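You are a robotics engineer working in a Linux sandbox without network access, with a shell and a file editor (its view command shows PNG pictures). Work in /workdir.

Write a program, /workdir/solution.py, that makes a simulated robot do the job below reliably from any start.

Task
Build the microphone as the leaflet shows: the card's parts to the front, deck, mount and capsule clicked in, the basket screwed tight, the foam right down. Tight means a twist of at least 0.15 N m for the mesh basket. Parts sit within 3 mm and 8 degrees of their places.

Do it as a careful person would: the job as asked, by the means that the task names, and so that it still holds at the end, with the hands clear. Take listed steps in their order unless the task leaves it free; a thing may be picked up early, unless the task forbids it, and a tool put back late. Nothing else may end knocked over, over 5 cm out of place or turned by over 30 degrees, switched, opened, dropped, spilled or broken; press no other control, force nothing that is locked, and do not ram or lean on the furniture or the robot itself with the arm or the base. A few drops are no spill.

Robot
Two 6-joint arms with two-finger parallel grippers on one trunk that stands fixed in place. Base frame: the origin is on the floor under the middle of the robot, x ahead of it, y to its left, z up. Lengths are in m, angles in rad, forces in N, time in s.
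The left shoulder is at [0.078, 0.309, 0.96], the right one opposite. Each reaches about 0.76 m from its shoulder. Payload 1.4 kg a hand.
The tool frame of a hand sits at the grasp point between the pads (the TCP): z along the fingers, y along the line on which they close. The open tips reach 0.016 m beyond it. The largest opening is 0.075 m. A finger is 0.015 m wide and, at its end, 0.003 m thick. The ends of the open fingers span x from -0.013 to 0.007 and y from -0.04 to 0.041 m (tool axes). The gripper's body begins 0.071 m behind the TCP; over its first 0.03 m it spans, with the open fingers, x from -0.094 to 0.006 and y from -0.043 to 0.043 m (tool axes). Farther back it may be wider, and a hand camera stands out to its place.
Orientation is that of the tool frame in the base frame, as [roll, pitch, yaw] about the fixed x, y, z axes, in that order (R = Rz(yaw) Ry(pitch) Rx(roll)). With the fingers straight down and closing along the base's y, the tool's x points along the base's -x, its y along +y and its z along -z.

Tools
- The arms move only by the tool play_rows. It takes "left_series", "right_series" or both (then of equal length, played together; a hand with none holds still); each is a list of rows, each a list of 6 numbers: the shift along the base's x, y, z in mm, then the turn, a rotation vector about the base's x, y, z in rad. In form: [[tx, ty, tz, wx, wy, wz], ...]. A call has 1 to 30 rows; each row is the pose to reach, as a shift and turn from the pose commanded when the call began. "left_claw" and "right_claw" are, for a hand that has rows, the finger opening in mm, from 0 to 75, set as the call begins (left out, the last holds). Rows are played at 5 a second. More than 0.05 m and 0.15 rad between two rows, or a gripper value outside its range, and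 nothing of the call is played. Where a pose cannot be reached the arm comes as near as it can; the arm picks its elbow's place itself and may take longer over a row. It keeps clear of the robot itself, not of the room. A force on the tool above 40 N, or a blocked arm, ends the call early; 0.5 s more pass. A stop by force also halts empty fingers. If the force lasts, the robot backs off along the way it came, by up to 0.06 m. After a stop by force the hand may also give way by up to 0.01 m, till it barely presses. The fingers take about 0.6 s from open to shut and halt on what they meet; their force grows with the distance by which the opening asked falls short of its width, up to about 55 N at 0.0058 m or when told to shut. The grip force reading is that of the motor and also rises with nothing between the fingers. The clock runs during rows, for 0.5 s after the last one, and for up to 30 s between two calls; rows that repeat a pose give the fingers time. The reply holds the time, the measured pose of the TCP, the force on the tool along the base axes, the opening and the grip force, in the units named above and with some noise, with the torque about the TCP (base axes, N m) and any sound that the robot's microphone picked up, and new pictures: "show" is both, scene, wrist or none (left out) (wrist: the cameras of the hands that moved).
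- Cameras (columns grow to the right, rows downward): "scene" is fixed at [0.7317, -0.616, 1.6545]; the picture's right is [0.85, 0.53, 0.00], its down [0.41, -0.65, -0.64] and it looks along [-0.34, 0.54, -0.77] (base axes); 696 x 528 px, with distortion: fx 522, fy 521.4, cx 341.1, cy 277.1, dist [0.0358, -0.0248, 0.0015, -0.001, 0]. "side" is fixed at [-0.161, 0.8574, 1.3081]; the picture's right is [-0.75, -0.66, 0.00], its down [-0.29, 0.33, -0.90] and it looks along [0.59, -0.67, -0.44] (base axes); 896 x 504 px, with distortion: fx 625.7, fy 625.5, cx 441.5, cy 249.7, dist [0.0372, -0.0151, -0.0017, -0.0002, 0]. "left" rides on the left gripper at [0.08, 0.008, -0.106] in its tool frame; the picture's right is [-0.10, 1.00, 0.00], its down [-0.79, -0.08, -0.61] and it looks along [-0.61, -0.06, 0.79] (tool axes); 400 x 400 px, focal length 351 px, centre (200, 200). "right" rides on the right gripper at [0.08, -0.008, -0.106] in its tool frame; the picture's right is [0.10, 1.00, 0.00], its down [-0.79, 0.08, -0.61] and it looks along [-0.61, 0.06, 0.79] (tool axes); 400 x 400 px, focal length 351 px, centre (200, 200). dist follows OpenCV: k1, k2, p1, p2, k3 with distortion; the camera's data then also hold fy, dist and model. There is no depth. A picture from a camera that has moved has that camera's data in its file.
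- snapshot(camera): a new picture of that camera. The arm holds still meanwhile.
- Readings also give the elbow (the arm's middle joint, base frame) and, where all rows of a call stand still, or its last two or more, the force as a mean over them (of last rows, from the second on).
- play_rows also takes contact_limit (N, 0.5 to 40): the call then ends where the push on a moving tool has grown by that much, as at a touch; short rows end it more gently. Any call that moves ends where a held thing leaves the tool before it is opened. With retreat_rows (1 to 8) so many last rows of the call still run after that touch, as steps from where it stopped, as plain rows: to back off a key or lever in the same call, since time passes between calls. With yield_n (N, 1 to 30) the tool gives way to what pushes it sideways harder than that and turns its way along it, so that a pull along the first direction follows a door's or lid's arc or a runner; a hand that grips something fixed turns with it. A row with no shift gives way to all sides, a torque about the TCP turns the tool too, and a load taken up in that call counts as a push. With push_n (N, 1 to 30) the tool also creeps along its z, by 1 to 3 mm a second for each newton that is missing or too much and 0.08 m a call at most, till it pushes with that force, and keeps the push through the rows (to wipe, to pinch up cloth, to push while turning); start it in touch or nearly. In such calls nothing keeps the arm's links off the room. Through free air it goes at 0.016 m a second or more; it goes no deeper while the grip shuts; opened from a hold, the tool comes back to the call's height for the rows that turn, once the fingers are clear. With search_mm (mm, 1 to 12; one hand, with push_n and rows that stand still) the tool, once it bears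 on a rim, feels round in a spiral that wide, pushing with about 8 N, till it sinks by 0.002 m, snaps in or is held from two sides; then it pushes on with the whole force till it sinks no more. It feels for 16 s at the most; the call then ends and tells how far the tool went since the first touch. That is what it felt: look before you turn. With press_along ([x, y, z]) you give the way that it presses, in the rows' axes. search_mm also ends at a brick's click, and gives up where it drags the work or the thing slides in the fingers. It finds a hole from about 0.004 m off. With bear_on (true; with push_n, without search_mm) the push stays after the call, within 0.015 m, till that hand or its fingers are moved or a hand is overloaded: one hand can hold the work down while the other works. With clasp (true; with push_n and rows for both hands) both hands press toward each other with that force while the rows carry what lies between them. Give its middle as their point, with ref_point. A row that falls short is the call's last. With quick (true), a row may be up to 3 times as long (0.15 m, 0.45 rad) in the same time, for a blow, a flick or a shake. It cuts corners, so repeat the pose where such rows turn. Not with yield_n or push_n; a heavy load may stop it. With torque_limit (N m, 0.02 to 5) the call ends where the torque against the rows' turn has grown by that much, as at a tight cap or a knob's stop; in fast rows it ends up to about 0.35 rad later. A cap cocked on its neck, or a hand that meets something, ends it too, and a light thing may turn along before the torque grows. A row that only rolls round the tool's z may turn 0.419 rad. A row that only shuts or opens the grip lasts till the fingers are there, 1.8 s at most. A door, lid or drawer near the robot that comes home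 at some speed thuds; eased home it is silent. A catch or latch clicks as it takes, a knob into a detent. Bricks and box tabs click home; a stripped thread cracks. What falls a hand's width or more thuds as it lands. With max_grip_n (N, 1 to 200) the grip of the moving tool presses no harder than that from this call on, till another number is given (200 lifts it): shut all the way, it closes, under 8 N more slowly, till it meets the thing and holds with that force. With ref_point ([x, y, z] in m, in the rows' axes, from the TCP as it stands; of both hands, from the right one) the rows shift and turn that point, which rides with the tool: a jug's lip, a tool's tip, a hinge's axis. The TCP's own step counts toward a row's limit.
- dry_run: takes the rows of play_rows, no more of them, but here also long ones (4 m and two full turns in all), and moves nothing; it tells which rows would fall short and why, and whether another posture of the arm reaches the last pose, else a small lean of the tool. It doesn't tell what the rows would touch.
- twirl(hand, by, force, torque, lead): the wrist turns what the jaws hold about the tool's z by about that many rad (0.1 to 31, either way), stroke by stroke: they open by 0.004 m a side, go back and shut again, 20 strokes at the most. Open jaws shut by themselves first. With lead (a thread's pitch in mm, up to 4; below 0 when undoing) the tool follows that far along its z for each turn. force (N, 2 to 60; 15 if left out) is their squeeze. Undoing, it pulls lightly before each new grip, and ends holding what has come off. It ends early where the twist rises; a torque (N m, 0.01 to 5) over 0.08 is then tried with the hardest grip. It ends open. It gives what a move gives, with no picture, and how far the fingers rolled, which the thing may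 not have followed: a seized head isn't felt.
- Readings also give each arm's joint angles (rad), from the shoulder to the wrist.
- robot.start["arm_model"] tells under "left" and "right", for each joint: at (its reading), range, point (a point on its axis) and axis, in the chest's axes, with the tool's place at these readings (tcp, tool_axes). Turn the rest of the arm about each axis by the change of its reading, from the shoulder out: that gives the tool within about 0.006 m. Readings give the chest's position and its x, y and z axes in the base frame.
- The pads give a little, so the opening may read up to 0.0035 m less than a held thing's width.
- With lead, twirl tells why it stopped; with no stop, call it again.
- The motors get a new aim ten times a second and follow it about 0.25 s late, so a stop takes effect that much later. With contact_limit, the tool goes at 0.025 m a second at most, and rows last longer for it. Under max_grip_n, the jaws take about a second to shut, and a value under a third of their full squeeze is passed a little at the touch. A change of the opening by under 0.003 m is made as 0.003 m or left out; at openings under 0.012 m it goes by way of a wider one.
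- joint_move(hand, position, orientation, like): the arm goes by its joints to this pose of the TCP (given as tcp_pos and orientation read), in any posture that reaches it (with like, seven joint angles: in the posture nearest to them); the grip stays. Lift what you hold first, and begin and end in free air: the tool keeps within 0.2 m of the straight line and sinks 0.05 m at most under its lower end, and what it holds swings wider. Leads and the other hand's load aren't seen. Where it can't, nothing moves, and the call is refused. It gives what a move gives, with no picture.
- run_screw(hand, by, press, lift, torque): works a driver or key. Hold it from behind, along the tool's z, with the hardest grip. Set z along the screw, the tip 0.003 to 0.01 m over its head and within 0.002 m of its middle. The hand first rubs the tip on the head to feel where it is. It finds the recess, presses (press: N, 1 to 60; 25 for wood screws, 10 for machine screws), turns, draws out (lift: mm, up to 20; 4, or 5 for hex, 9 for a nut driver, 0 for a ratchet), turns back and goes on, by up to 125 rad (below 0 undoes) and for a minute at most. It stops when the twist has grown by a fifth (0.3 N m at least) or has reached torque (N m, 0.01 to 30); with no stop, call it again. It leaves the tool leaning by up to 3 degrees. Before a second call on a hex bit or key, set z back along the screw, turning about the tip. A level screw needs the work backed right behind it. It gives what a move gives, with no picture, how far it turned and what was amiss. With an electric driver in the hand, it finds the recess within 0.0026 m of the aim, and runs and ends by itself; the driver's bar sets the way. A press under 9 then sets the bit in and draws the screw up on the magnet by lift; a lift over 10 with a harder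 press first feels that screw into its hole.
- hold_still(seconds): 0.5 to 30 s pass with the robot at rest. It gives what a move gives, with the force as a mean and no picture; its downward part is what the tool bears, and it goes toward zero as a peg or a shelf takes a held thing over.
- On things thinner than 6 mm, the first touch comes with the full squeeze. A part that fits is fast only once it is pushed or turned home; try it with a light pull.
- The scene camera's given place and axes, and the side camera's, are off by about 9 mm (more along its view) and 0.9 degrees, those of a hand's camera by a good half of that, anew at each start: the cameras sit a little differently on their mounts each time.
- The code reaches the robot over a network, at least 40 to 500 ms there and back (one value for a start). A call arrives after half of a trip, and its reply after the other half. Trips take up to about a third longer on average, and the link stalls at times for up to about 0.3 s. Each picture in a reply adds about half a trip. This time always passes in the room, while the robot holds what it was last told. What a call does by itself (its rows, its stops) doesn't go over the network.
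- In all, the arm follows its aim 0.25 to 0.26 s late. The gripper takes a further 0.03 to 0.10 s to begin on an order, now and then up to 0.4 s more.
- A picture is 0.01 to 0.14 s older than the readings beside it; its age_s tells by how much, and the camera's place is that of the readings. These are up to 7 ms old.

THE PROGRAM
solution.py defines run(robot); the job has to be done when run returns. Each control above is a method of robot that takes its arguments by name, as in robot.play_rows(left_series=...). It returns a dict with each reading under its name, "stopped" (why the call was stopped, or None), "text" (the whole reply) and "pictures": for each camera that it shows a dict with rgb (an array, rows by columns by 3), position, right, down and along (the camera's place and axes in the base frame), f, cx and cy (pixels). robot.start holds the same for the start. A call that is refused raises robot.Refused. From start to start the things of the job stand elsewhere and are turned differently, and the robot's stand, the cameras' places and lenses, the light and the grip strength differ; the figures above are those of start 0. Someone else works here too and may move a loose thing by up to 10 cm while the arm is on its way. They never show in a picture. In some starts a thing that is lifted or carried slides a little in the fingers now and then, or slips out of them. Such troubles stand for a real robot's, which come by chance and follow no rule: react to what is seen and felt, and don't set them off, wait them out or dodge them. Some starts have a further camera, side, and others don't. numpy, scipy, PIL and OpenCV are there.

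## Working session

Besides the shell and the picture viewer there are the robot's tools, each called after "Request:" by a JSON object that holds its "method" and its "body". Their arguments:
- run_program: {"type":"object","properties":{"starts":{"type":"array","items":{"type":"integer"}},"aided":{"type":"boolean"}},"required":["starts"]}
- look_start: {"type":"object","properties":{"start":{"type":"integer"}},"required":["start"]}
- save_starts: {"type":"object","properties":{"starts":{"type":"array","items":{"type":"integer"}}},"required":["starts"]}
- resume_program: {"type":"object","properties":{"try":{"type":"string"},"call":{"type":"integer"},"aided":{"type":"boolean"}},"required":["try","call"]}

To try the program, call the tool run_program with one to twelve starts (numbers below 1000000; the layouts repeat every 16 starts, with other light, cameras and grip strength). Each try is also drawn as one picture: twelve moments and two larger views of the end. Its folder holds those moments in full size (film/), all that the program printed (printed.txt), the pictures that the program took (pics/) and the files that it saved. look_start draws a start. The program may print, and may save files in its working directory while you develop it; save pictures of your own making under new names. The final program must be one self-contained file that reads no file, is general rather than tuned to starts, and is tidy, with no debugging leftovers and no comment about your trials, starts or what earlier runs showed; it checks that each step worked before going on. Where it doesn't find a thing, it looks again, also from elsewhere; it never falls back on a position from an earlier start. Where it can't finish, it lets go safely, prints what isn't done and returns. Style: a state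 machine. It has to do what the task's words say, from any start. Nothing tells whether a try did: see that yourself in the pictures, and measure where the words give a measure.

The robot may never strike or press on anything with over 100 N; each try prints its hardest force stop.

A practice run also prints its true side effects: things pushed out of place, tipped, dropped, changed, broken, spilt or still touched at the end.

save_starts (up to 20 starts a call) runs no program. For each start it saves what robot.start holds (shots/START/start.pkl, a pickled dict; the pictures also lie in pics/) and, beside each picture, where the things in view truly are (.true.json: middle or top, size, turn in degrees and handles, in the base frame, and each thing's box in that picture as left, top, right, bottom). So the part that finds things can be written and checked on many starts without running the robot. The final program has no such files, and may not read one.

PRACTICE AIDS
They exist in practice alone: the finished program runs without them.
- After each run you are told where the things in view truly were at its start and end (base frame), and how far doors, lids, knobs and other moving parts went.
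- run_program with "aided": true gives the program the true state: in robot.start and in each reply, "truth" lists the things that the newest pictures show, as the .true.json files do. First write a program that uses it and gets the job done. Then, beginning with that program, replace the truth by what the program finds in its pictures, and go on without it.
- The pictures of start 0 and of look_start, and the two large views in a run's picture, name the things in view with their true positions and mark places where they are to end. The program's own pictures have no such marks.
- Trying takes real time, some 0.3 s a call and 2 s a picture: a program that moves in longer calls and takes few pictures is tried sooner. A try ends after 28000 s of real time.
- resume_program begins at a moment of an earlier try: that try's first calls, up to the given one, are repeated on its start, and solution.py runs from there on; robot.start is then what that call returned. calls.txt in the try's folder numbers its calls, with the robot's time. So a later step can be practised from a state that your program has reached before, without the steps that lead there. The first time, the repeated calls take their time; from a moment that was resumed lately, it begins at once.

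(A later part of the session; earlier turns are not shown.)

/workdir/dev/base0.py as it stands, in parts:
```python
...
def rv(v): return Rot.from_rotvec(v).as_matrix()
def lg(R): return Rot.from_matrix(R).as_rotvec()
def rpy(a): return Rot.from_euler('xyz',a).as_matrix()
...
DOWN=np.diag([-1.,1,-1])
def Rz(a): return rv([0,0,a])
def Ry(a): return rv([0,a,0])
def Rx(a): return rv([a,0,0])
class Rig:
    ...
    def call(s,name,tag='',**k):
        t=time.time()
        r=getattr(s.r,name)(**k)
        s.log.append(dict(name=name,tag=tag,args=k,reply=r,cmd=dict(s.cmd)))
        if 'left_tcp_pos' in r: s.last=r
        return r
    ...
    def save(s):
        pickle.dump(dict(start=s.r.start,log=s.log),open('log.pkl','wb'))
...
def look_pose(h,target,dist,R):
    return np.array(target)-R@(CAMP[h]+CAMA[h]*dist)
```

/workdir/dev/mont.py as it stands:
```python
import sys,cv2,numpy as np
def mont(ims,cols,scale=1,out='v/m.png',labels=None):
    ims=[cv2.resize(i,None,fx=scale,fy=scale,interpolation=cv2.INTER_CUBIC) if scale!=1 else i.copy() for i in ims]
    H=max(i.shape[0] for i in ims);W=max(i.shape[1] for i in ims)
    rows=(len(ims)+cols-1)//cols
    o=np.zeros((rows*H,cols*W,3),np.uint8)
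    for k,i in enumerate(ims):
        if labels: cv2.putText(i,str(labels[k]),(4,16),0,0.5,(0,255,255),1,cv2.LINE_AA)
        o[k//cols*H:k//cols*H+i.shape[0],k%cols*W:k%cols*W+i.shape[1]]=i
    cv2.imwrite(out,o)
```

```bash
cd /workdir
cat > dev/kin0.py <<'E'
SIGN={'left':np.array([-1,1,1,1,-1,-1.]),'right':np.ones(6)}
BASE={'left':np.array([.06,.3,.96]),'right':np.array([.06,-.3,.96])}
TOOL=np.array([.044,0,.1663])
QLO=np.array([-2.5,-1.5,0.06,-1.52,-1.5,-2.04]);QHI=np.array([2.5,2.04,3.03,1.52,1.5,2.04])
def readq(h,r):
    q=np.array(r[h+'_joint angles'])[[0,1,3,4,5,6]]; q[4]-=np.pi/2
    return q*SIGN[h]
def chain(h,q):
    R1=Rz(q[0]);p1=BASE[h];p2=p1+R1@[.02,0,0];R2=R1@Ry(q[1]);p3=p2+R2@[0,0,.264]
    R3=R2@Ry(q[2]-np.pi/2);p4=p3+R3@[.245,0,.06];R4=R3@Ry(q[3]-np.pi/2);p5=p4+R4@[0,0,-.074]
    R5=R4@Rx(-q[4]);R=R5@Rz(-q[5])@DOWN
    pts=np.array([p1,p2,p3,p4,p5,p5]);ax=np.array([[0,0,1],R1[:,1],R1[:,1],R1[:,1],-R4[:,0],R[:,2]])
    return p5+R@TOOL,R,pts,ax
def fk(h,q): return chain(h,q)[:2]
def jac(h,q,at=None):
    p,R,pts,ax=chain(h,q)
    if at is not None: p=at
    return np.vstack([np.cross(ax,p-pts).T,ax.T])
def ik(h,p,R):
    W=np.asarray(p)-R@TOOL-BASE[h];q1=np.arctan2(W[1],W[0]);M=Rz(-q1)@R@DOWN
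    q5=np.arcsin(np.clip(M[1,2],-1,1));pit=np.arctan2(M[0,2],M[2,2]);q6=np.arctan2(-M[1,0],M[1,1])
    r=np.hypot(W[0],W[1])-.02+.074*np.sin(pit);z=W[2]+.074*np.cos(pit);L=np.hypot(.245,.06)
    c=(r*r+z*z-.264**2-L*L)/(2*.264*L)
    if abs(c)>1: return None
    b=np.arccos(c);q2=np.arctan2(r,z)-np.arctan2(L*np.sin(b),.264+L*np.cos(b));q3=b+np.arctan2(.06,.245)
    q=np.array([q1,q2,q3,pit+np.pi-q2-q3,q5,q6])
    return q if np.all(q>=QLO) and np.all(q<=QHI) else None
class JRig(Rig):
    def __init__(s,robot):
        super().__init__(robot); s.qc={h:readq(h,robot.start) for h in SIGN}
    def jrows(s,h,qs,tag='',**k):
        p0,R0=fk(h,s.qc[h]);rows=[]
        for q in qs:
            p,R=fk(h,q);rows.append([float(x) for x in np.r_[(p-p0)*1000,lg(R@R0.T)]])
        s.qc[h]=np.array(qs[-1]);r=s.call('play_rows',tag,**{h+'_series':rows},**k)
        s.log[-1]['qc']=dict(s.qc);s.log[-1]['hand']=h;s.log[-1]['qs']=np.array(qs)
        ex=[x for x in r['text'].split('\n') if not x.startswith(('left_','right_','chest','clock')) and 'allow a turn' not in x]
        if ex or r['stopped']: print(tag,ex,r['stopped'])
        return r
    def lin(s,h,p,R,step=.03,astep=.12,hold=1,**k):
        p0,R0=fk(h,s.qc[h]);d=np.array(p)-p0;w=lg(R@R0.T)
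        n=max(1,int(np.ceil(max(np.linalg.norm(d)/step,np.linalg.norm(w)/astep))))
        qs=[ik(h,p0+d*i/n,rv(w*i/n)@R0) for i in range(1,n+1)]
        if any(q is None for q in qs) or n+hold>30: return None
        return s.jrows(h,qs+[qs[-1]]*hold,**k)
def truth(r):
    t=r['truth']; t=t['things'] if isinstance(t,dict) else t
    return {x['name']:x for x in t}
E
cat > /tmp/k.py <<'E'
exec(open('dev/base0.py').read());exec(open('dev/kin0.py').read())
np.set_printoptions(precision=4,suppress=True,linewidth=150)
d=pickle.load(open('runs/002_start0/log.pkl','rb'))
for l in d['log'][::6]:
    r=l['reply']
    for h in('left','right'):
        q=readq(h,r);p,R=fk(h,q)
        print(h,(p-r[h+'_tcp_pos'])*1000,lg(R@rpy(r[h+'_orientation']).T),np.abs(ik(h,p,R)-q).max().round(6),end=' ')
    print()
E
python3 /tmp/k.py
cat > dev/e2.py <<'E'
def run(robot):
    g=JRig(robot);T=truth(robot.start);rng=np.random.default_rng(1)
    foot=np.array(T['microphone foot']['centre'])
    try:
        for h,sg in(('left',1),('right',-1)):
            g.lin(h,[0.2,sg*0.36,1.0],DOWN)
        for h,sg in(('left',1),('right',-1)):
            n=0
            for it in range(3000):
                if n>=26: break
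                tgt=np.array([foot[0]+rng.uniform(-.04,.06),foot[1]+sg*rng.uniform(-.05,.22),.77])
                az=rng.uniform(-1.2,.5)*sg;tilt=rng.uniform(-.5,.6);spin=rng.uniform(-.6,.6)
                R=Rz(az)@Ry(-tilt)@Rz(spin)@DOWN
                p=look_pose(h,tgt,rng.uniform(.26,.42),R)
                if p[2]<.94 or p[2]>1.1 or p[1]*sg<-.1 or (h=='left' and p[1]>foot[1]+.26 and p[0]>.3) or ik(h,p,R) is None: continue
                if np.abs(ik(h,p,R)-g.qc[h]).max()>1.3: continue
                if g.lin(h,p,R,show='wrist',tag='cal',hold=3) is not None: n+=1
            # friction probes, one joint at a time
            q0=ik(h,[.33,sg*.2,1.0],Rz(-sg*.3)@Ry(-.6)@DOWN)
            g.lin(h,*fk(h,q0))
            if h=='left':
              for j in range(6):
                for d in (.06,.065,.07,.06,.05,.04,.03,.02,.01,0,-.01,-.02):
                    q=q0.copy();q[j]+=d
                    g.jrows(h,[q]*3,tag=f'fr{j}')
                g.jrows(h,[q0]*2)
            g.lin(h,[0.2,sg*0.36,1.0],DOWN)
    finally: g.save()
E
cat dev/base0.py dev/kin0.py dev/e2.py > solution.py
```

```text
left [-0.2129  0.1507  0.0318] [-0.0004  0.0029  0.0013] 0.0 right [-0.4654 -0.1568  0.3976] [-0.0003  0.0006  0.0006] 0.0 
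left [-0.1026 -0.5483  0.2671] [-0.0006 -0.0012 -0.0005] 0.0 right [-0.4654 -0.1568  0.3976] [-0.0003  0.0006  0.0006] 0.0 
left [ 0.1356  0.014  -0.1405] [0.0003 0.0012 0.0012] 0.0 right [-0.3654 -0.1568  0.3976] [-0.0003  0.0006  0.0006] 0.0 
left [0.3824 0.3112 0.3018] [ 0.0011 -0.0016  0.0005] 0.0 right [-0.1071 -0.4039  0.0023] [-0.0008 -0.0013 -0.0006] 0.0 
left [ 0.0264 -0.0778  0.1027] [ 0.0017 -0.0006 -0.0025] 0.0 right [ 0.0886 -0.0993 -0.1054] [0.0002 0.0006 0.0005] 0.0 
```

Request:
{"method": "run_program", "body": {"starts": [0,3,11], "aided": true}}

```text
start 0: the program ran to its end; ended at 265 s after 136 calls; force stops 0; side effects: none; picture: runs/003_start0/film.png
truly, at the start (base frame, m): microphone foot middle [0.458, -0.132, 0.833], turned 5.0 degrees; circuit card middle [0.49, -0.023, 0.774], turned -39.0 degrees; body tube middle [0.601, 0.015, 0.809], turned -53.0 degrees; foam hood middle [0.554, -0.372, 0.801], turned -170.0 degrees; capsule deck middle [0.546, 0.101, 0.78], turned -88.0 degrees; capsule mount middle [0.461, 0.097, 0.783], turned -88.0 degrees; microphone capsule middle [0.475, -0.252, 0.794], turned -88.0 degrees; mesh basket middle [0.577, -0.267, 0.792], turned 13.0 degrees; microphone leaflet middle [0.516, 0.506, 0.893], turned -86.0 degrees; red test lead first plug middle [0.67, 0.416, 0.766], turned 180.0 degrees
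truly, at the end (base frame, m): microphone foot middle [0.458, -0.132, 0.833], turned 5.0 degrees; circuit card middle [0.49, -0.023, 0.774], turned -39.0 degrees; body tube middle [0.601, 0.015, 0.809], turned -53.0 degrees; foam hood middle [0.554, -0.372, 0.801], turned -170.0 degrees; capsule deck middle [0.546, 0.101, 0.78], turned -88.0 degrees; capsule mount middle [0.461, 0.097, 0.783], turned -88.0 degrees; microphone capsule middle [0.475, -0.252, 0.794], turned -88.0 degrees; mesh basket middle [0.577, -0.267, 0.792], turned 13.0 degrees; microphone leaflet middle [0.516, 0.506, 0.893], turned -86.0 degrees
truly, parts that move: cassette deck rewind button slides from 0 (shut) to 2 (open) mm: -0 at the start, -0 to -0 on the way, -0 at the end; cassette deck power switch turns from 0 (shut) to 50 (open) degrees: 0 at the start, 0 to 0 on the way, 0 at the end; cassette deck play button slides from 0 (shut) to 2 (open) mm: -0 at the start, -0 to -0 on the way, -0 at the end; cassette deck forward button slides from 0 (shut) to 2 (open) mm: -0 at the start, -0 to -0 on the way, -0 at the end; cassette deck stop button slides from 0 (shut) to 2 (open) mm: -0 at the start, -0 to -0 on the way, -0 at the end; cassette deck dub button slides from 0 (shut) to 2 (open) mm: -0 at the start, -0 to -0 on the way, -0 at the end; cable tester test button slides from 0 (shut) to 2 (open) mm: -0 at the start, -0 to -0 on the way, -0 at the end; battery drawer slides from 0 (shut) to 336 (open) mm: 0 at the start, 0 to 0 on the way, 0 at the end

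start 3: the program ran to its end; ended at 234 s after 136 calls; force stops 0; side effects: none; picture: runs/003_start3/film.png
truly, at the start (base frame, m): microphone foot middle [0.376, -0.025, 0.833], turned 149.0 degrees; circuit card middle [0.348, 0.095, 0.802], turned -89.0 degrees; body tube middle [0.491, -0.006, 0.809], turned 98.0 degrees; foam hood middle [0.383, -0.31, 0.801], turned -147.0 degrees; capsule deck middle [0.437, 0.187, 0.78], turned -89.0 degrees; capsule mount middle [0.337, 0.198, 0.774], turned 3.0 degrees; microphone capsule middle [0.33, -0.177, 0.774], turned 137.0 degrees; mesh basket middle [0.451, -0.168, 0.804], turned -89.0 degrees; microphone kit board middle [0.402, -0.034, 0.779], turned -89.0 degrees; cassette deck dub button middle [0.595, -0.075, 0.826], slid to -0.0 (shut 0.0, open 0.002); cassette deck input knob middle [0.61, -0.145, 0.831], turned to 162.0 degrees (shut 0.0, open 270.0); cassette deck stop button middle [0.595, -0.035, 0.826], slid to -0.0 (shut 0.0, open 0.002); disc writer write button middle [0.58, -0.287, 0.802], slid to -0.0 (shut 0.0, open 0.002); cassette deck forward button middle [0.595, 0.005, 0.826], slid to -0.0 (shut 0.0, open 0.002); cassette deck rewind button middle [0.595, 0.085, 0.826], slid to -0.0 (shut 0.0, open 0.002); cassette deck play button middle [0.595, 0.045, 0.826], slid to -0.0 (shut 0.0, open 0.002)
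truly, at the end (base frame, m): microphone foot middle [0.376, -0.025, 0.833], turned 149.0 degrees; circuit card middle [0.348, 0.095, 0.802], turned -89.0 degrees; body tube middle [0.491, -0.006, 0.809], turned 98.0 degrees; foam hood middle [0.383, -0.31, 0.801], turned -147.0 degrees; capsule deck middle [0.437, 0.187, 0.78], turned -89.0 degrees; capsule mount middle [0.337, 0.198, 0.774], turned 3.0 degrees; microphone capsule middle [0.33, -0.177, 0.774], turned 137.0 degrees; mesh basket middle [0.451, -0.168, 0.804], turned -89.0 degrees; microphone leaflet middle [0.429, 0.55, 0.893], turned -89.0 degrees; disc writer verify button middle [0.58, -0.403, 0.802], slid to -0.0 (shut 0.0, open 0.002); disc writer write button middle [0.58, -0.287, 0.802], slid to -0.0 (shut 0.0, open 0.002); microphone kit board middle [0.402, -0.034, 0.779], turned -89.0 degrees
truly, parts that move: cassette deck dub button slides from 0 (shut) to 2 (open) mm: -0 at the start, -0 to -0 on the way, -0 at the end; cassette deck input knob turns from 0 (shut) to 270 (open) degrees: 162 at the start, 162 to 162 on the way, 162 at the end; cassette deck stop button slides from 0 (shut) to 2 (open) mm: -0 at the start, -0 to -0 on the way, -0 at the end; disc writer write button slides from 0 (shut) to 2 (open) mm: -0 at the start, -0 to -0 on the way, -0 at the end; cassette deck forward button slides from 0 (shut) to 2 (open) mm: -0 at the start, -0 to -0 on the way, -0 at the end; cassette deck rewind button slides from 0 (shut) to 2 (open) mm: -0 at the start, -0 to -0 on the way, -0 at the end; cassette deck play button slides from 0 (shut) to 2 (open) mm: -0 at the start, -0 to -0 on the way, -0 at the end; disc writer verify button slides from 0 (shut) to 2 (open) mm: -0 at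 the start, -0 to -0 on the way, -0 at the end

start 11: the program ran to its end; ended at 244 s after 136 calls; force stops 0; side effects: none; picture: runs/003_start11/film.png
truly, at the start (base frame, m): microphone foot middle [0.502, 0.03, 0.833], turned 75.0 degrees; circuit card middle [0.399, 0.077, 0.774], turned 40.0 degrees; body tube middle [0.556, 0.185, 0.809], turned -117.0 degrees; foam hood middle [0.485, -0.305, 0.792], turned -172.0 degrees; capsule deck middle [0.482, 0.263, 0.78], turned 173.0 degrees; capsule mount middle [0.415, 0.265, 0.783], turned -90.0 degrees; microphone capsule middle [0.415, -0.085, 0.794], turned -90.0 degrees; mesh basket middle [0.505, -0.09, 0.804], turned -90.0 degrees; microphone kit board middle [0.46, 0.045, 0.779], turned -90.0 degrees; cassette deck rewind button middle [0.645, 0.135, 0.826], slid to -0.0 (shut 0.0, open 0.002); cassette deck play button middle [0.645, 0.095, 0.826], slid to -0.0 (shut 0.0, open 0.002); cassette deck power switch middle [0.659, 0.21, 0.835], turned to 0.0 degrees (shut 0.0, open 50.0); cassette deck forward button middle [0.645, 0.055, 0.826], slid to -0.0 (shut 0.0, open 0.002); disc writer verify button middle [0.63, -0.353, 0.802], slid to -0.0 (shut 0.0, open 0.002); drum sampler erase button middle [0.635, -0.525, 0.807], slid to -0.0 (shut 0.0, open 0.002); cassette deck stop button middle [0.645, 0.015, 0.826], slid to -0.0 (shut 0.0, open 0.002)
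truly, at the end (base frame, m): microphone foot middle [0.502, 0.03, 0.833], turned 75.0 degrees; circuit card middle [0.399, 0.077, 0.774], turned 40.0 degrees; body tube middle [0.556, 0.185, 0.809], turned -117.0 degrees; foam hood middle [0.485, -0.305, 0.792], turned -172.0 degrees; capsule deck middle [0.482, 0.263, 0.78], turned 173.0 degrees; capsule mount middle [0.415, 0.265, 0.783], turned -90.0 degrees; microphone capsule middle [0.415, -0.085, 0.794], turned -90.0 degrees; mesh basket middle [0.505, -0.09, 0.804], turned -90.0 degrees; microphone leaflet middle [0.446, 0.608, 0.893], turned -90.0 degrees
truly, parts that move: cassette deck rewind button slides from 0 (shut) to 2 (open) mm: -0 at the start, -0 to -0 on the way, -0 at the end; cassette deck play button slides from 0 (shut) to 2 (open) mm: -0 at the start, -0 to -0 on the way, -0 at the end; cassette deck power switch turns from 0 (shut) to 50 (open) degrees: 0 at the start, 0 to 0 on the way, 0 at the end; cassette deck forward button slides from 0 (shut) to 2 (open) mm: -0 at the start, -0 to -0 on the way, -0 at the end; disc writer verify button slides from 0 (shut) to 2 (open) mm: -0 at the start, -0 to -0 on the way, -0 at the end; drum sampler erase button slides from 0 (shut) to 2 (open) mm: -0 at the start, -0 to -0 on the way, -0 at the end; cassette deck stop button slides from 0 (shut) to 2 (open) mm: -0 at the start, -0 to -0 on the way, -0 at the end; drum sampler play button slides from 0 (shut) to 2 (open) mm: -0 at the start, -0 to -0 on the way, -0 at the end
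```

```bash
ls -la --time-style=full-iso /workdir/runs/*/log.pkl
```

```text
-rw-r--r-- 1 agent agent  8854769 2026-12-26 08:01:37.531365356 +0000 /workdir/runs/002_start0/log.pkl
-rw-r--r-- 1 agent agent 29074421 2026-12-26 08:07:17.603350084 +0000 /workdir/runs/003_start0/log.pkl
-rw-r--r-- 1 agent agent 29161569 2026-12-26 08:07:14.895350206 +0000 /workdir/runs/003_start11/log.pkl
-rw-r--r-- 1 agent agent 29160663 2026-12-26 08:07:09.627350442 +0000 /workdir/runs/003_start3/log.pkl
```

```bash
cd /workdir; cat runs/003_start*/printed.txt | head; cat > /tmp/k.py <<'E'
exec(open('dev/base0.py').read());exec(open('dev/kin0.py').read())
np.set_printoptions(precision=3,suppress=True,linewidth=170)
for s in (0,3,11):
  d=pickle.load(open(f'runs/003_start{s}/log.pkl','rb'))
  for h in('left','right'):
    E=[];Tq=[];S=[];prev=None
    for l in d['log']:
        if l['hand']!=h: continue
        r=l['reply'];q=readq(h,r);tau=jac(h,q).T@np.r_[r[h+'_contact_force'],r[h+'_wrist_torque']]
        if l['tag']=='cal':
            E.append(q-l['qc'][h]);Tq.append(tau);qs=l['qs'];S.append(np.sign(qs[-1]-qs[max(0,len(qs)-6)])*(np.abs(qs[-1]-qs[max(0,len(qs)-6)])>.03))
    E=np.array(E);Tq=np.array(Tq);S=np.array(S)
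    print(s,h)
    ks=[np.linalg.lstsq(np.c_[E[:,j],np.ones(len(E))],Tq[:,j],rcond=None)[0] for j in range(6)]
    print(' kp',np.array(ks)[:,0],'tau0',np.array(ks)[:,1],'res',np.array([np.std(Tq[:,j]-ks[j][0]*E[:,j]) for j in range(6)]))
    print(' e+',np.array([E[S[:,j]>0,j].mean() for j in range(6)])*1e3,'sd',np.array([E[S[:,j]>0,j].std() for j in range(6)])*1e3)
    print(' e-',np.array([E[S[:,j]<0,j].mean() for j in range(6)])*1e3,'sd',np.array([E[S[:,j]<0,j].std() for j in range(6)])*1e3)
  if s!=11:
   for j in range(6):
    L=[l for l in d['log'] if l['tag']==f'fr{j}']
    q0=L[9]['qc']['left'][j]
    if j==0: print('cmd',np.array([l['qc']['left'][j]-q0 for l in L])*1e3)
    print('  q',j,np.array([readq('left',l['reply'])[j]-q0 for l in L]).round(3)*1e3)
E
python3 /tmp/k.py
```

```text
0 left
 kp [ 36.132 -33.2   121.709 -55.451   3.446   7.02 ] tau0 [ 0.009  0.285 -0.313  0.094 -0.02   0.041] res [0.239 0.478 0.846 1.248 0.119 0.182]
 e+ [ -3.833 -23.252 -12.307 -22.185 -17.28  -16.53 ] sd [1.854 4.877 5.697 4.351 1.412 2.881]
 e- [ 3.81  23.835 19.544 20.371 16.848 11.795] sd [2.246 4.34  8.14  3.369 1.446 2.379]
0 right
 kp [ 15.777 -26.535  88.964 -38.447   6.209   8.039] tau0 [-0.006  0.173 -0.202  0.084 -0.035  0.045] res [0.263 0.214 0.446 0.91  0.167 0.121]
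 e+ [ -6.173 -20.775 -16.014 -22.501 -21.712 -15.931] sd [4.741 4.891 3.547 3.224 3.43  4.442]
 e- [ 3.499 20.18  24.891 19.066 19.968 14.058] sd [2.864 6.008 5.74  3.846 0.375 3.165]
cmd [ 60.  65.  70.  60.  50.  40.  30.  20.  10.   0. -10. -20.]
  q 0 [ 56.  61.  66.  64.  57.  49.  42.  29.  21.  10.  -2. -12.]
  q 1 [52. 52. 56. 56. 56. 54. 50. 38. 26. 16.  3. -7.]
  q 2 [45. 54. 54. 54. 54. 54. 52. 47. 31. 27. 10.  5.]
  q 3 [40. 42. 51. 51. 51. 51. 49. 49. 42. 31. 19. 12.]
  q 4 [43. 56. 56. 56. 54. 50. 50. 42. 33. 26. 14.  5.]
  q 5 [46. 46. 54. 54. 53. 46. 42. 26. 21.  5. -3. -9.]
3 left
 kp [ 28.019 -21.832  89.753 -48.502   8.146   6.621] tau0 [ 0.072  0.21  -0.299 -0.265 -0.002 -0.014] res [0.247 0.344 0.729 0.833 0.182 0.127]
 e+ [ -7.37  -17.681 -13.239 -18.354 -13.675 -14.172] sd [4.455 6.483 7.352 5.524 1.462 4.45 ]
 e- [ 4.606 21.573 23.477 19.746 14.636 12.731] sd [4.376 5.471 9.146 4.734 2.368 4.153]
3 right
 kp [ 30.036 -18.761  84.921 -20.835   2.494   4.504] tau0 [ 0.039  0.143 -0.125  0.035 -0.02  -0.004] res [0.233 0.248 0.681 1.179 0.16  0.164]
 e+ [ -6.907 -20.724 -14.655 -26.737 -16.632 -17.947] sd [ 3.88   6.004  4.634 11.214  0.784  4.613]
 e- [ 6.295 22.263 23.993 16.946 16.244 15.734] sd [4.006 5.726 6.499 3.575 1.239 4.426]
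cmd [ 60.  65.  70.  60.  50.  40.  30.  20.  10.   0. -10. -20.]
  q 0 [ 59.  68.  68.  64.  63.  50.  40.  26.  17.  10.  -4. -14.]
  q 1 [47. 47. 57. 56. 56. 56. 49. 40. 33. 23. 12.  2.]
  q 2 [48. 48. 57. 57. 57. 57. 55. 43. 40. 24. 13.  5.]
  q 3 [38. 45. 52. 52. 52. 52. 52. 51. 31. 30. 17. 10.]
  q 4 [43. 47. 59. 56. 56. 52. 49. 38. 28. 16.  5. -7.]
  q 5 [ 49.  49.  58.  58.  58.  56.  46.  30.  18.  18.   4. -10.]
11 left
 kp [ 37.961 -29.779 110.664 -71.518   2.816   6.192] tau0 [-0.094  0.23  -0.01   0.299  0.009 -0.006] res [0.217 0.248 0.832 0.729 0.166 0.17 ]
 e+ [ -1.992 -22.067 -14.534 -20.065 -17.688 -15.511] sd [4.28  3.704 4.141 5.439 2.406 3.348]
 e- [ 6.142 23.383 20.399 19.515 19.055 17.399] sd [2.212 3.444 7.79  4.127 2.752 2.776]
11 right
 kp [ 23.255 -22.607 108.504 -45.718   4.626   4.216] tau0 [ 0.067  0.57   0.086  0.401  0.011 -0.03 ] res [0.221 0.554 0.735 1.367 0.115 0.146]
 e+ [ -3.322 -22.231 -20.95  -13.887 -18.644 -16.688] sd [2.056 3.907 4.584 3.304 0.    2.135]
 e- [ 1.393 30.113 18.624 18.135 19.347 15.554] sd [2.671 3.4   4.992 3.152 2.242 2.545]
```

```bash
cd /workdir; cat > /tmp/k.py <<'E'
exec(open('dev/base0.py').read());exec(open('dev/kin0.py').read())
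from scipy.optimize import least_squares
np.set_printoptions(precision=3,suppress=True,linewidth=170)
D=[]
for s in (0,3,11):
  d=pickle.load(open(f'runs/003_start{s}/log.pkl','rb'))
  for l in d['log']:
        h=l['hand'];r=l['reply'];q=readq(h,r)
        if l['tag']: D.append((jac(h,q),q-l['qc'][h],np.r_[r[h+'_contact_force'],r[h+'_wrist_torque']],l['tag']))
def model(x,J,e,kind):
    tau=x[:6]*e
    if kind==0: 
        return np.linalg.solve(J@J.T+x[6]**2*np.eye(6),J@tau)
    if kind==1:
        W=np.diag([1,1,1,x[7],x[7],x[7]]);Jw=W@J
        return W@np.linalg.solve(Jw@Jw.T+x[6]**2*np.eye(6),Jw@tau)
    if kind==2:
        Jl=J[:3];F=np.linalg.solve(Jl@Jl.T+x[6]**2*np.eye(3),Jl@tau);Ja=J[3:]
        return np.r_[F,np.linalg.lstsq(Ja.T,tau-Jl.T@F,rcond=None)[0]]
w=np.array([1,1,1,20,20,20])
for kind in(0,1,2):
    f=lambda x:np.concatenate([(model(x,J,e,kind)-W)*w for J,e,W,t in D])
    r=least_squares(f,[80,80,80,10,10,10,.05,1],loss='soft_l1')
    print(kind,r.x,(r.fun.reshape(-1,6)/w).std(0),np.array([W for _,_,W,_ in D]).std(0))
for J,e,W,t in D[26:38]: print(e*1e3,W,J.T@W)
for J,e,W,t in D[62:74]: print(e*1e3,W,J.T@W)
E
python3 /tmp/k.py
```

```text
0 [ 4.388  7.773 93.276  7.665  4.892  7.049  0.253  1.   ] [2.811 1.968 1.197 0.049 0.081 0.039] [3.861 2.516 2.197 0.061 0.078 0.063]
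1 [   16.049     4.339     1.392    48.122    43.379    46.726 -5309.337 -1868.71 ] [3.861 2.516 2.197 0.024 0.029 0.027] [3.861 2.516 2.197 0.061 0.078 0.063]
2 [  4.181  19.239 166.608  16.783   6.571   8.555  -0.247   1.   ] [2.21  1.633 1.042 0.05  0.064 0.054] [3.861 2.516 2.197 0.061 0.078 0.063]
[ -3.631   8.587 -15.309  24.04    7.38   11.456] [ 3.   -2.5   4.2   0.05  0.12 -0.07] [-0.499 -0.84  -2.091 -1.085  0.267 -0.004]
[ -3.631   8.587 -13.309  24.04    7.38   11.456] [ 2.3  -1.7   2.    0.06  0.07 -0.03] [-0.303 -0.338 -1.18  -0.714  0.14   0.   ]
[ -3.631   8.587 -13.309  24.04    7.38    9.456] [ 2.2  -1.3   2.5   0.06  0.1  -0.06] [-0.235 -0.451 -1.279 -0.684  0.105  0.037]
[  4.369   8.587 -13.309  24.04    7.38    9.456] [ 1.6  -0.5   1.8   0.04  0.07 -0.02] [-0.025 -0.332 -0.899 -0.469 -0.006  0.025]
[  7.369   8.587 -13.309  21.04    5.38    9.456] [ 2.9   0.9   2.6   0.04  0.11 -0.05] [ 0.441 -0.475 -1.311 -0.69  -0.269  0.119]
[  9.369   8.587 -13.309  21.04    7.38    5.456] [ 1.8   0.3   1.6   0.03  0.1  -0.06] [ 0.178 -0.257 -0.792 -0.412 -0.107  0.085]
[ 12.369   8.587 -13.309  21.04    7.38    7.456] [2.   0.9  1.9  0.06 0.11 0.02] [ 0.443 -0.318 -0.875 -0.419 -0.279  0.06 ]
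[  9.369   8.587 -11.309  21.04    7.38    5.456] [ 3.8   0.7   1.8   0.05  0.08 -0.07] [ 0.47  -0.254 -1.242 -0.833 -0.298  0.148]
[ 11.369   8.587 -11.309  21.04    7.38    5.456] [ 3.3   0.7   3.    0.04  0.1  -0.04] [ 0.461 -0.577 -1.54  -0.822 -0.28   0.109]
[ 10.369   8.587 -11.309  21.04    7.38    5.456] [ 2.2   0.4   1.5   0.05  0.09 -0.02] [ 0.302 -0.221 -0.825 -0.473 -0.193  0.073]
[  8.369   8.587 -11.309  21.04    5.38    4.456] [ 2.6   0.3   1.5   0.07  0.09 -0.06] [ 0.281 -0.198 -0.901 -0.554 -0.197  0.119]
[  8.369   8.587 -11.309  21.04    5.38    4.456] [ 2.5  -0.5   1.9   0.07  0.1  -0.02] [ 0.104 -0.287 -1.071 -0.626 -0.09   0.049]
[  0.369  -5.413   4.691 -19.96    5.38    4.456] [ 0.1   0.9  -1.   -0.04 -0.09 -0.06] [ 0.184  0.151  0.293  0.044 -0.107  0.084]
[  1.369  -5.413   4.691 -22.96    7.38    4.456] [-1.1  -1.   -0.8  -0.04 -0.11 -0.01] [-0.376  0.065  0.3    0.107  0.225 -0.051]
[  0.369  -5.413   4.691 -18.96    5.38    4.456] [-1.5   1.1  -0.5  -0.06 -0.09  0.  ] [ 0.14  -0.041  0.45   0.348 -0.062  0.01 ]
[ 1.369 -5.413  4.691 -8.96   7.38   4.456] [-2.8  -0.5  -1.9  -0.05 -0.04 -0.02] [-0.418  0.344  1.114  0.666  0.284 -0.06 ]
[ 0.369 -5.413  4.691  1.04   5.38   4.456] [-1.1   0.4   0.6   0.03  0.   -0.05] [-0.052 -0.183  0.059  0.225  0.002  0.06 ]
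[ 0.369 -5.413  4.691 11.04   5.38   4.456] [-1.3   0.8   0.    0.    0.01 -0.05] [ 0.032 -0.043  0.332  0.351 -0.02   0.057]
[ 1.369 -5.413  4.691 19.04   5.38   4.456] [-1.4  -0.2  -0.8   0.03  0.09 -0.04] [-0.226  0.256  0.632  0.447  0.139  0.008]
[ 0.369 -5.413  2.691 29.04   5.38   4.456] [-0.6   0.6  -1.4   0.06  0.14 -0.04] [ 0.057  0.483  0.795  0.453 -0.038  0.059]
[ 1.369 -5.413  2.691 32.04   5.38   4.456] [-1.3   0.2  -1.3   0.04  0.12 -0.03] [-0.104  0.414  0.846  0.535  0.069  0.018]
[ 1.369 -5.413  2.691 31.04   5.38   4.456] [-1.5   0.1  -0.8   0.02  0.14 -0.03] [-0.15   0.292  0.719  0.537  0.116 -0.003]
[ 1.369 -5.413  2.691 29.04   5.38   4.456] [-2.   -0.1  -0.7   0.03  0.1   0.  ] [-0.223  0.217  0.734  0.583  0.14  -0.031]
[ 0.369 -5.413  2.691 32.04   5.38   4.456] [-0.5   1.6  -0.1   0.05  0.12 -0.03] [ 0.347  0.115  0.385  0.373 -0.206  0.092]
```

```bash
cd /workdir; cat > /tmp/k.py <<'E'
exec(open('dev/base0.py').read());exec(open('dev/kin0.py').read())
np.set_printoptions(precision=3,suppress=True,linewidth=170)
for s in (0,3,11):
 d=pickle.load(open(f'runs/003_start{s}/log.pkl','rb'))
 for hh in ('left','right'):
  D=[]
  for l in d['log']:
        h=l['hand'];r=l['reply'];q=readq(h,r)
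        if l['tag']=='cal' and h==hh: D.append((jac(h,q),q-l['qc'][h],np.array(r[h+'_contact_force']),np.array(r[h+'_wrist_torque'])))
  E=np.array([e for _,e,_,_ in D]);A=np.c_[E,np.ones(len(E))]
  tf=np.array([J[:3].T@F for J,e,F,T in D]);tt=np.array([J[3:].T@T for J,e,F,T in D])
  print(s,hh)
  for nm,Y,js in(('F',tf,(0,1,2)),('T',tt,(3,4,5))):
    for j in js:
      x=np.linalg.lstsq(A,Y[:,j],rcond=None)[0];print('  ',nm,j,x,(A@x-Y[:,j]).std().round(3),Y[:,j].std().round(3))
  if s==3: break
E
python3 /tmp/k.py
```

```text
0 left
   F 0 [45.953  8.55   2.227 -5.492  0.25  -2.489 -0.029] 0.181 0.292
   F 1 [ 10.252 -14.87   33.85    4.456  -8.495   8.147   0.171] 0.408 0.976
   F 2 [ 18.499 -62.848  41.061   2.268 -15.955  15.174   0.152] 0.64 2.272
   T 3 [ 0.68   1.216  1.327  4.716  0.173  0.229 -0.005] 0.023 0.105
   T 4 [-0.115  0.377  0.778  0.623  4.529  0.174  0.   ] 0.019 0.074
   T 5 [ 0.086 -0.205  0.048  0.287  0.424  3.711  0.01 ] 0.018 0.061
0 right
   F 0 [22.519 -1.353 -2.029  5.978  6.005 -1.393  0.025] 0.176 0.275
   F 1 [-2.128 -6.694 15.964 -9.934 -3.781  3.893  0.089] 0.183 0.661
   F 2 [  0.676 -25.575  59.8   -10.511  -5.662   9.05   -0.114] 0.389 1.978
   T 3 [-0.928  2.735  2.537  4.698 -0.185 -0.526  0.004] 0.021 0.104
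   T 4 [-1.138 -0.427 -1.132 -0.621  4.685  0.094  0.003] 0.016 0.085
   T 5 [-1.544 -0.694 -0.178  0.451  0.136  5.539  0.002] 0.022 0.08
3 left
   F 0 [22.211  8.536  7.045 -1.062  4.004  6.827  0.008] 0.238 0.345
   F 1 [  5.31   -9.602  12.597 -11.049 -10.115   0.323   0.111] 0.262 0.634
   F 2 [ 12.221 -52.376  35.798 -11.034 -21.149   4.561   0.106] 0.494 1.891
   T 3 [-0.167  1.752  1.973  5.28   0.842 -0.114 -0.019] 0.025 0.089
   T 4 [ 0.055  0.22  -0.028 -0.257  5.042 -0.003 -0.004] 0.024 0.068
   T 5 [-1.704 -1.055 -1.824 -0.722 -0.338  4.405  0.012] 0.024 0.062
11 left
   F 0 [ 33.823   9.473   1.222 -11.878   1.557   6.116  -0.092] 0.194 0.336
   F 1 [  4.876 -29.258 -13.383 -17.894  -2.97   -4.275   0.283] 0.22 0.823
   F 2 [ -5.426 -98.364 -35.554 -30.302  -7.773  -2.526   0.451] 0.325 2.266
   T 3 [-1.045  1.802  3.142  5.712 -0.532  0.511 -0.002] 0.022 0.098
   T 4 [-0.539 -0.169 -1.521 -0.726  4.608  0.482  0.001] 0.016 0.08
   T 5 [-1.818  0.015 -1.253 -0.825  0.472  4.595  0.003] 0.018 0.075
11 right
   F 0 [22.711 -0.688 -2.352 -8.787  2.111  9.929  0.092] 0.185 0.264
   F 1 [16.708  1.52  43.93  -1.997 -3.984  3.452  0.311] 0.358 0.829
   F 2 [ 21.076 -35.838  73.218  -0.668  -6.848   4.252   0.417] 0.508 2.114
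   T 3 [ 0.761 -0.133 -0.106  5.031  0.091 -0.433 -0.011] 0.028 0.079
   T 4 [ 0.025  0.183  0.376  0.349  5.425  0.289 -0.011] 0.02 0.091
   T 5 [-0.769  0.58   1.197  0.209 -0.492  4.702 -0.005] 0.021 0.076
```

```bash
cd /workdir; cat > /tmp/k.py <<'E'
exec(open('dev/base0.py').read());exec(open('dev/kin0.py').read())
from scipy.optimize import least_squares
np.set_printoptions(precision=3,suppress=True,linewidth=170)
for s in (0,3,11):
 d=pickle.load(open(f'runs/003_start{s}/log.pkl','rb'))
 for hh in ('left','right'):
  D=[]
  for l in d['log']:
        h=l['hand'];r=l['reply'];q=readq(h,r)
        if l['tag'] and h==hh: D.append((jac(h,q),q-l['qc'][h],np.array(r[h+'_contact_force']),np.array(r[h+'_wrist_torque'])))
  print(s,hh)
  for kind in (0,1,2):
    def m(x,J,e):
        tau=x[:6]*e+x[6:12]
        if kind==0: return np.linalg.solve(J@J.T+x[12]**2*np.eye(6),J@tau)[:3]
        if kind==1: return np.linalg.solve(J[:3]@J[:3].T+x[12]**2*np.eye(3),J[:3]@tau)
        if kind==2: return np.linalg.solve(J[:3,:3].T,tau[:3])
    r=least_squares(lambda x:np.r_[np.concatenate([m(x,J,e)-F for J,e,F,T in D]),x[6:12]*.3,(x[3:6]-5)*.3],[80,80,80,5,5,5,0,0,0,0,0,0,.02])
    print('  ',kind,r.x,r.fun[:-9].reshape(-1,3).std(0))
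 if s==3: break
E
python3 /tmp/k.py
```

```text
0 left
   0 [29.486 46.233 40.457  3.311  4.202  3.948  0.405  0.241  0.256  0.207 -0.342 -0.334  0.06 ] [1.094 0.928 0.979]
   1 [ 74.902  25.522 122.89   -1.322   5.553   4.991   0.182   1.99   -2.184   2.442   0.332  -0.217   0.001] [1.689 1.522 1.499]
   2 [31.878  0.525 68.156  5.     5.     5.    -0.031 -0.018  0.037  0.     0.     0.     0.02 ] [1.954 1.472 1.925]
0 right
   0 [24.267 34.877 26.845  6.285  4.982  4.483 -0.303  0.574  0.46   0.474  1.282  0.324 -0.   ] [1.037 0.63  0.806]
   1 [ 48.63   52.821 177.121   2.308   5.323   5.197  -1.142   2.596  -2.612   2.38   -1.393   1.988   0.181] [1.294 0.696 0.987]
   2 [ 19.359 -27.102  88.731   5.      5.      5.      0.021   0.15   -0.167   0.      0.      0.      0.02 ] [1.456 0.808 1.115]
3 left
   0 [22.608 32.235 31.36   3.447  5.575  5.442 -0.215  1.063  1.123  1.07  -0.01   0.26   0.009] [1.11  0.834 0.944]
   1 [ 23.305  21.046 117.573   3.235   3.863   5.138   0.074  -0.43    0.33   -0.509  -0.065  -1.013   0.001] [1.387 1.132 1.112]
   2 [23.435 -4.09  54.993  5.     5.     5.    -0.022  0.027 -0.064  0.     0.     0.     0.02 ] [1.79  1.232 1.82 ]
3 right
   0 [27.416 48.538 37.793  4.785  5.116  5.598 -0.243  0.1    0.08   0.074 -0.439  0.263  0.079] [1.168 1.041 0.999]
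   1 [ 68.563  30.272 131.486   0.896   6.23    5.322   0.571  -0.133   0.008  -0.221   0.733  -0.206   0.005] [1.802 1.501 1.547]
   2 [ 30.755 -11.422  76.612   5.      5.      5.      0.014   0.073  -0.123   0.      0.      0.      0.02 ] [2.013 1.849 1.353]
```

```bash
cd /workdir; python3 - <<'E'
import pickle,sys,cv2
sys.path.insert(0,'dev')
from mont import mont
ims=[]
for s in (0,3,11):
  d=pickle.load(open(f'runs/003_start{s}/log.pkl','rb'))
  L=[l for l in d['log'] if l['tag']=='cal']
  for l in L[2::10][:5]:
    for c,p in l['reply']['pictures'].items():
        ims.append(cv2.rotate(p['rgb'][...,::-1].copy(),cv2.ROTATE_180))
mont(ims,5,1,'v/a.png')
E
```

```text
(no output)
```

View /workdir/v/a.png

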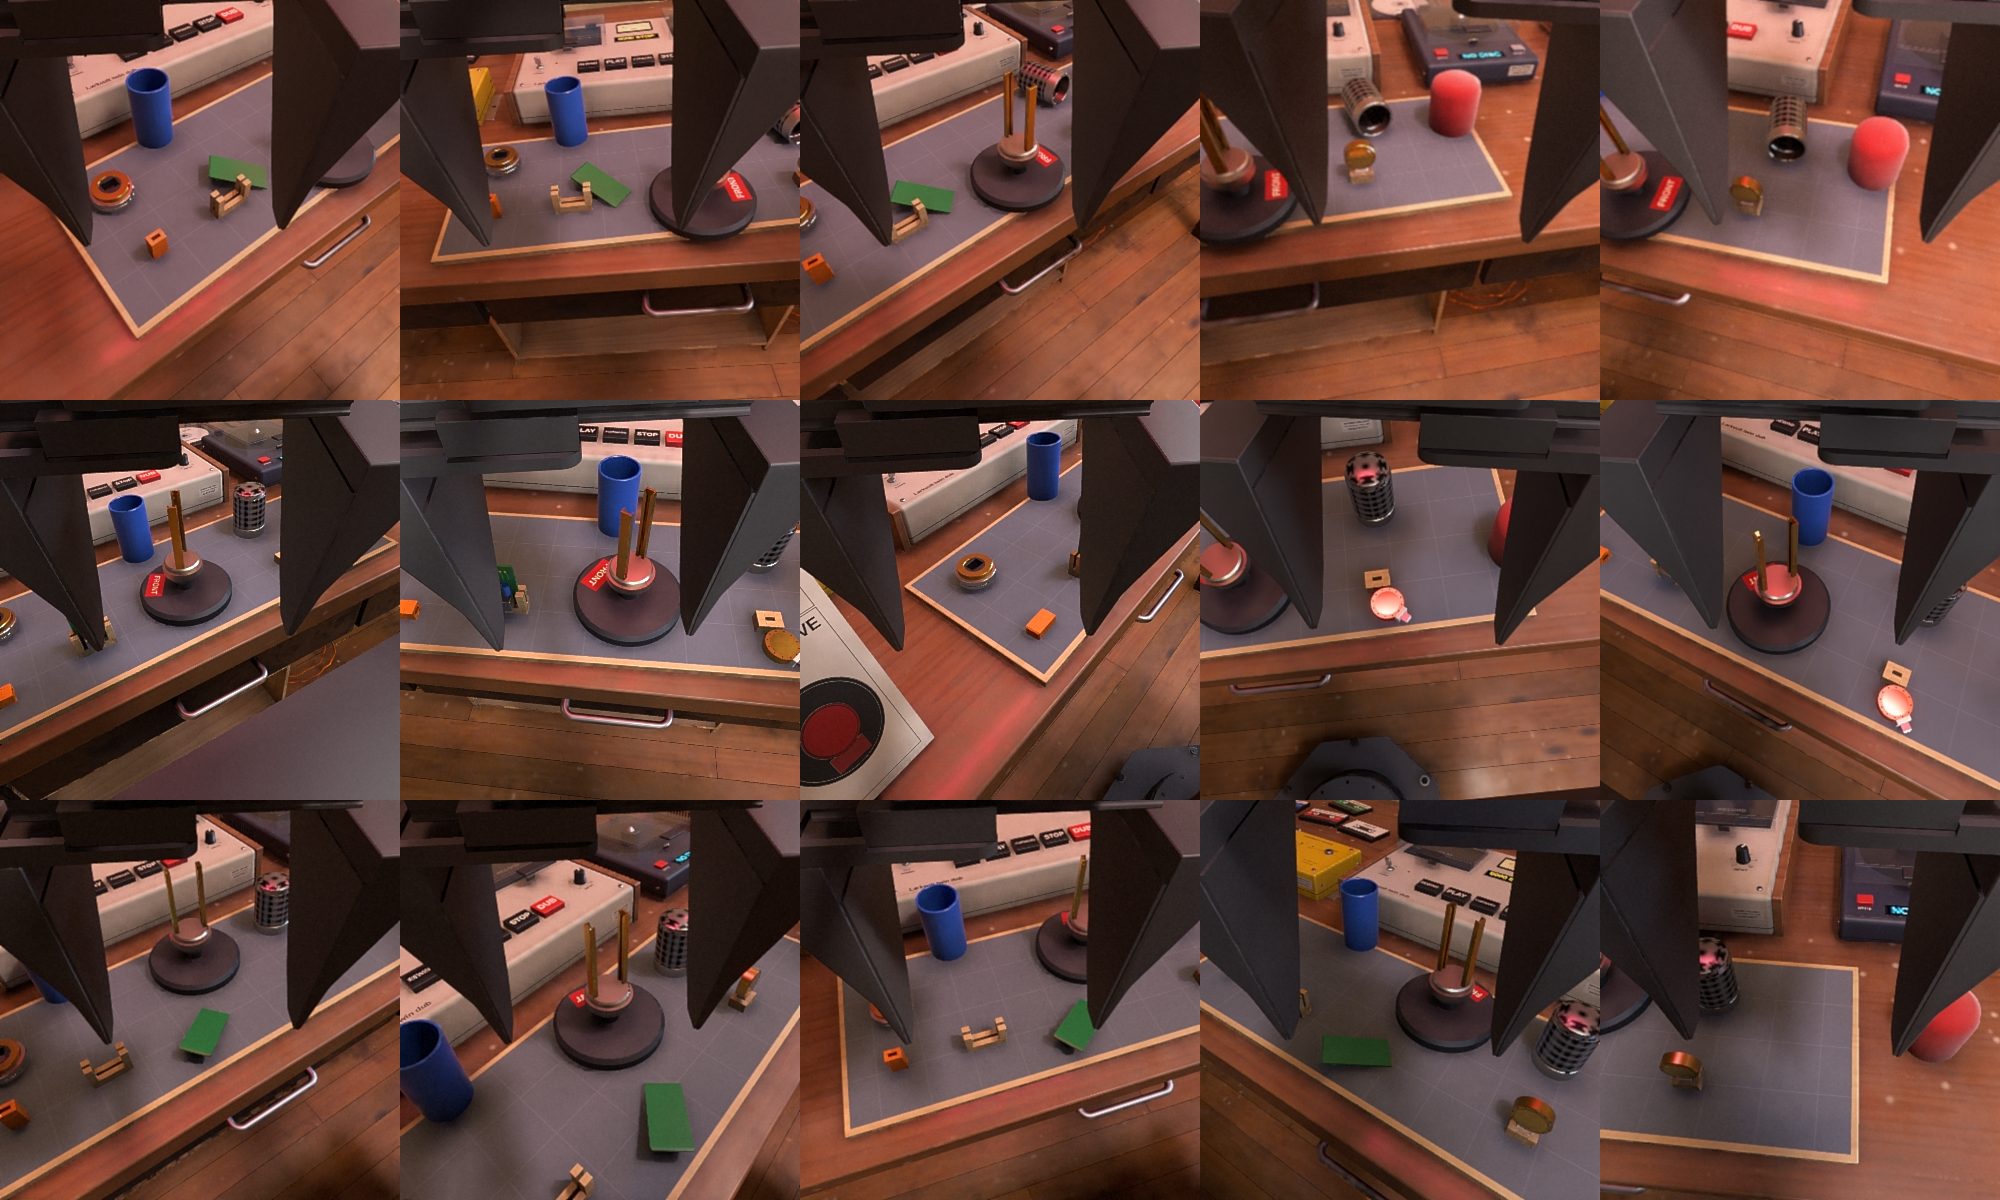

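```bash
cd /workdir; cat > dev/cal0.py <<'E'
exec(open('dev/base0.py').read());exec(open('dev/kin0.py').read())
import sys,json;sys.path.insert(0,'dev')
from mont import mont
from scipy.optimize import least_squares
from scipy import ndimage as ndi
np.set_printoptions(precision=3,suppress=True,linewidth=170)
def camof(p): return np.array(p['position']),np.array([p['right'],p['down'],p['along']]).T
def proj(C,X,f=351.1):
    Y=(X-C[0])@C[1];return Y[...,:2]/Y[...,2:]*f+200
def back(C,uv,z=.769,f=351.1):
    d=np.c_[(uv-200)/f,np.ones(len(uv))]@C[1].T
    return C[0]+d*((z-C[0][2])/d[:,2])[:,None]
def edgepts(rgb):
    g=cv2.GaussianBlur(rgb.astype(np.float32),(0,0),.8)+4
    w=np.log(g[...,0]/g[...,2]);L=np.log(g.mean(2));y=np.log(g[...,1]/g[...,2])
    gx=cv2.Sobel(y,-1,1,0)/8;gy=cv2.Sobel(y,-1,0,1)/8;m=np.hypot(gx,gy)
    e=cv2.Canny((gx*2000).astype(np.int16),(gy*2000).astype(np.int16),60,100,L2gradient=True)
    v,u=np.nonzero(e);n=np.c_[gx[v,u],gy[v,u]]/m[v,u,None];P=np.c_[u,v].astype(float)
    S=lambda im,Q:ndi.map_coordinates(im,[Q[:,1],Q[:,0]],order=1,mode='nearest')
    ok=np.ones(len(P),bool)
    for d in(3,7): ok&=(S(w,P-d*n)<.25)&(S(L,P-d*n)>np.log(48))&(S(y,P-d*n)<.03)
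    ok&=(S(L,P+2*n)-S(L,P-3*n)>.1)&(S(y,P+2*n)>.15)
    P,n=P[ok],n[ok]
    G=cv2.GaussianBlur(rgb[...,0].astype(np.float32),(0,0),.7)
    ts=np.arange(-2,2.1,.25);pr=np.array([S(G,P+(t+.5)*n)-S(G,P+(t-.5)*n) for t in ts]).T
    pr=np.maximum(pr-.6*pr.max(1,keepdims=True),0)+1e-9
    return P+n*((pr@ts)/pr.sum(1))[:,None]+.5,n
def board_truth(d):
    for r in [d['start']]+[l['reply'] for l in d['log']]:
        T=truth(r)
        if 'microphone kit board' in T: t=T['microphone kit board'];return np.array([t['centre'][0],t['centre'][1],np.radians(t['yaw']+90)])
def perturb(C,x): return C[0]+x[:3],rv(x[3:6])@C[1]
def toboard(b,X): return (X-[b[0],b[1],0])@Rz(b[2])
HX,HY=.094,.274
def rect_res(C,b,P,n):
    X=toboard(b,back(C,P));X2=toboard(b,back(C,P+n));d=(X2-X)[:,:2]
    T=np.c_[-n[:,1],n[:,0]];t=(toboard(b,back(C,P+T))-X)[:,:2];ax=np.abs(t[:,1])>np.abs(t[:,0])
    k=np.where(ax,0,1);i=np.arange(len(P));dd=d[i,k]
    return (X[i,k]-np.sign(dd)*np.where(ax,HX,HY))/np.maximum(np.abs(dd),1e-4)
E
cat > /tmp/k.py <<'E'
exec(open('dev/cal0.py').read())
d=pickle.load(open('runs/003_start3/log.pkl','rb'));b=board_truth(d)
L=[l for l in d['log'] if l['tag']=='cal'];ims=[]
for l in [L[12],L[22],L[32]]:
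    p=l['reply']['pictures'][l['hand']];C=camof(p);P,n=edgepts(p['rgb']);x=np.zeros(6)
    for sc in(30,10,3,1):
        x=least_squares(lambda x:np.r_[rect_res(perturb(C,x),b,P,n)/sc,x[:3]/.01*.5,x[3:]/.05*.5],x,loss='cauchy').x
    print(x,np.median(np.abs(rect_res(perturb(C,x),b,P,n))),len(P))
    gx,gy=np.meshgrid(np.arange(.12,-.12,-.0005),np.arange(.3,-.3,-.0005),indexing='ij')
    X=np.stack([gx,gy,0*gx+.769],-1)@Rz(b[2]).T+[b[0],b[1],0];uv=(proj(perturb(C,x),X)-.5).astype(np.float32)
    im=cv2.remap(p['rgb'][...,::-1],uv[...,0],uv[...,1],cv2.INTER_CUBIC).astype(np.float32)
    g=im.mean(2);g=cv2.GaussianBlur(g,(0,0),1)-cv2.GaussianBlur(g,(0,0),4)
    ims.append(np.clip(128+g*25,0,255).astype(np.uint8)[...,None].repeat(3,2))
mont(ims,1,.9,'v/a.png')
E
python3 /tmp/k.py
```

```text
[-0.015  0.307  0.002 -0.387 -0.062 -0.151] 0.1628511185241704 608
[ 0.108  0.117  0.018 -0.225  0.225 -0.167] 0.08118845059825389 687
[ 0.008  0.001  0.011 -0.008  0.077  0.009] 0.0441781946346146 366
```

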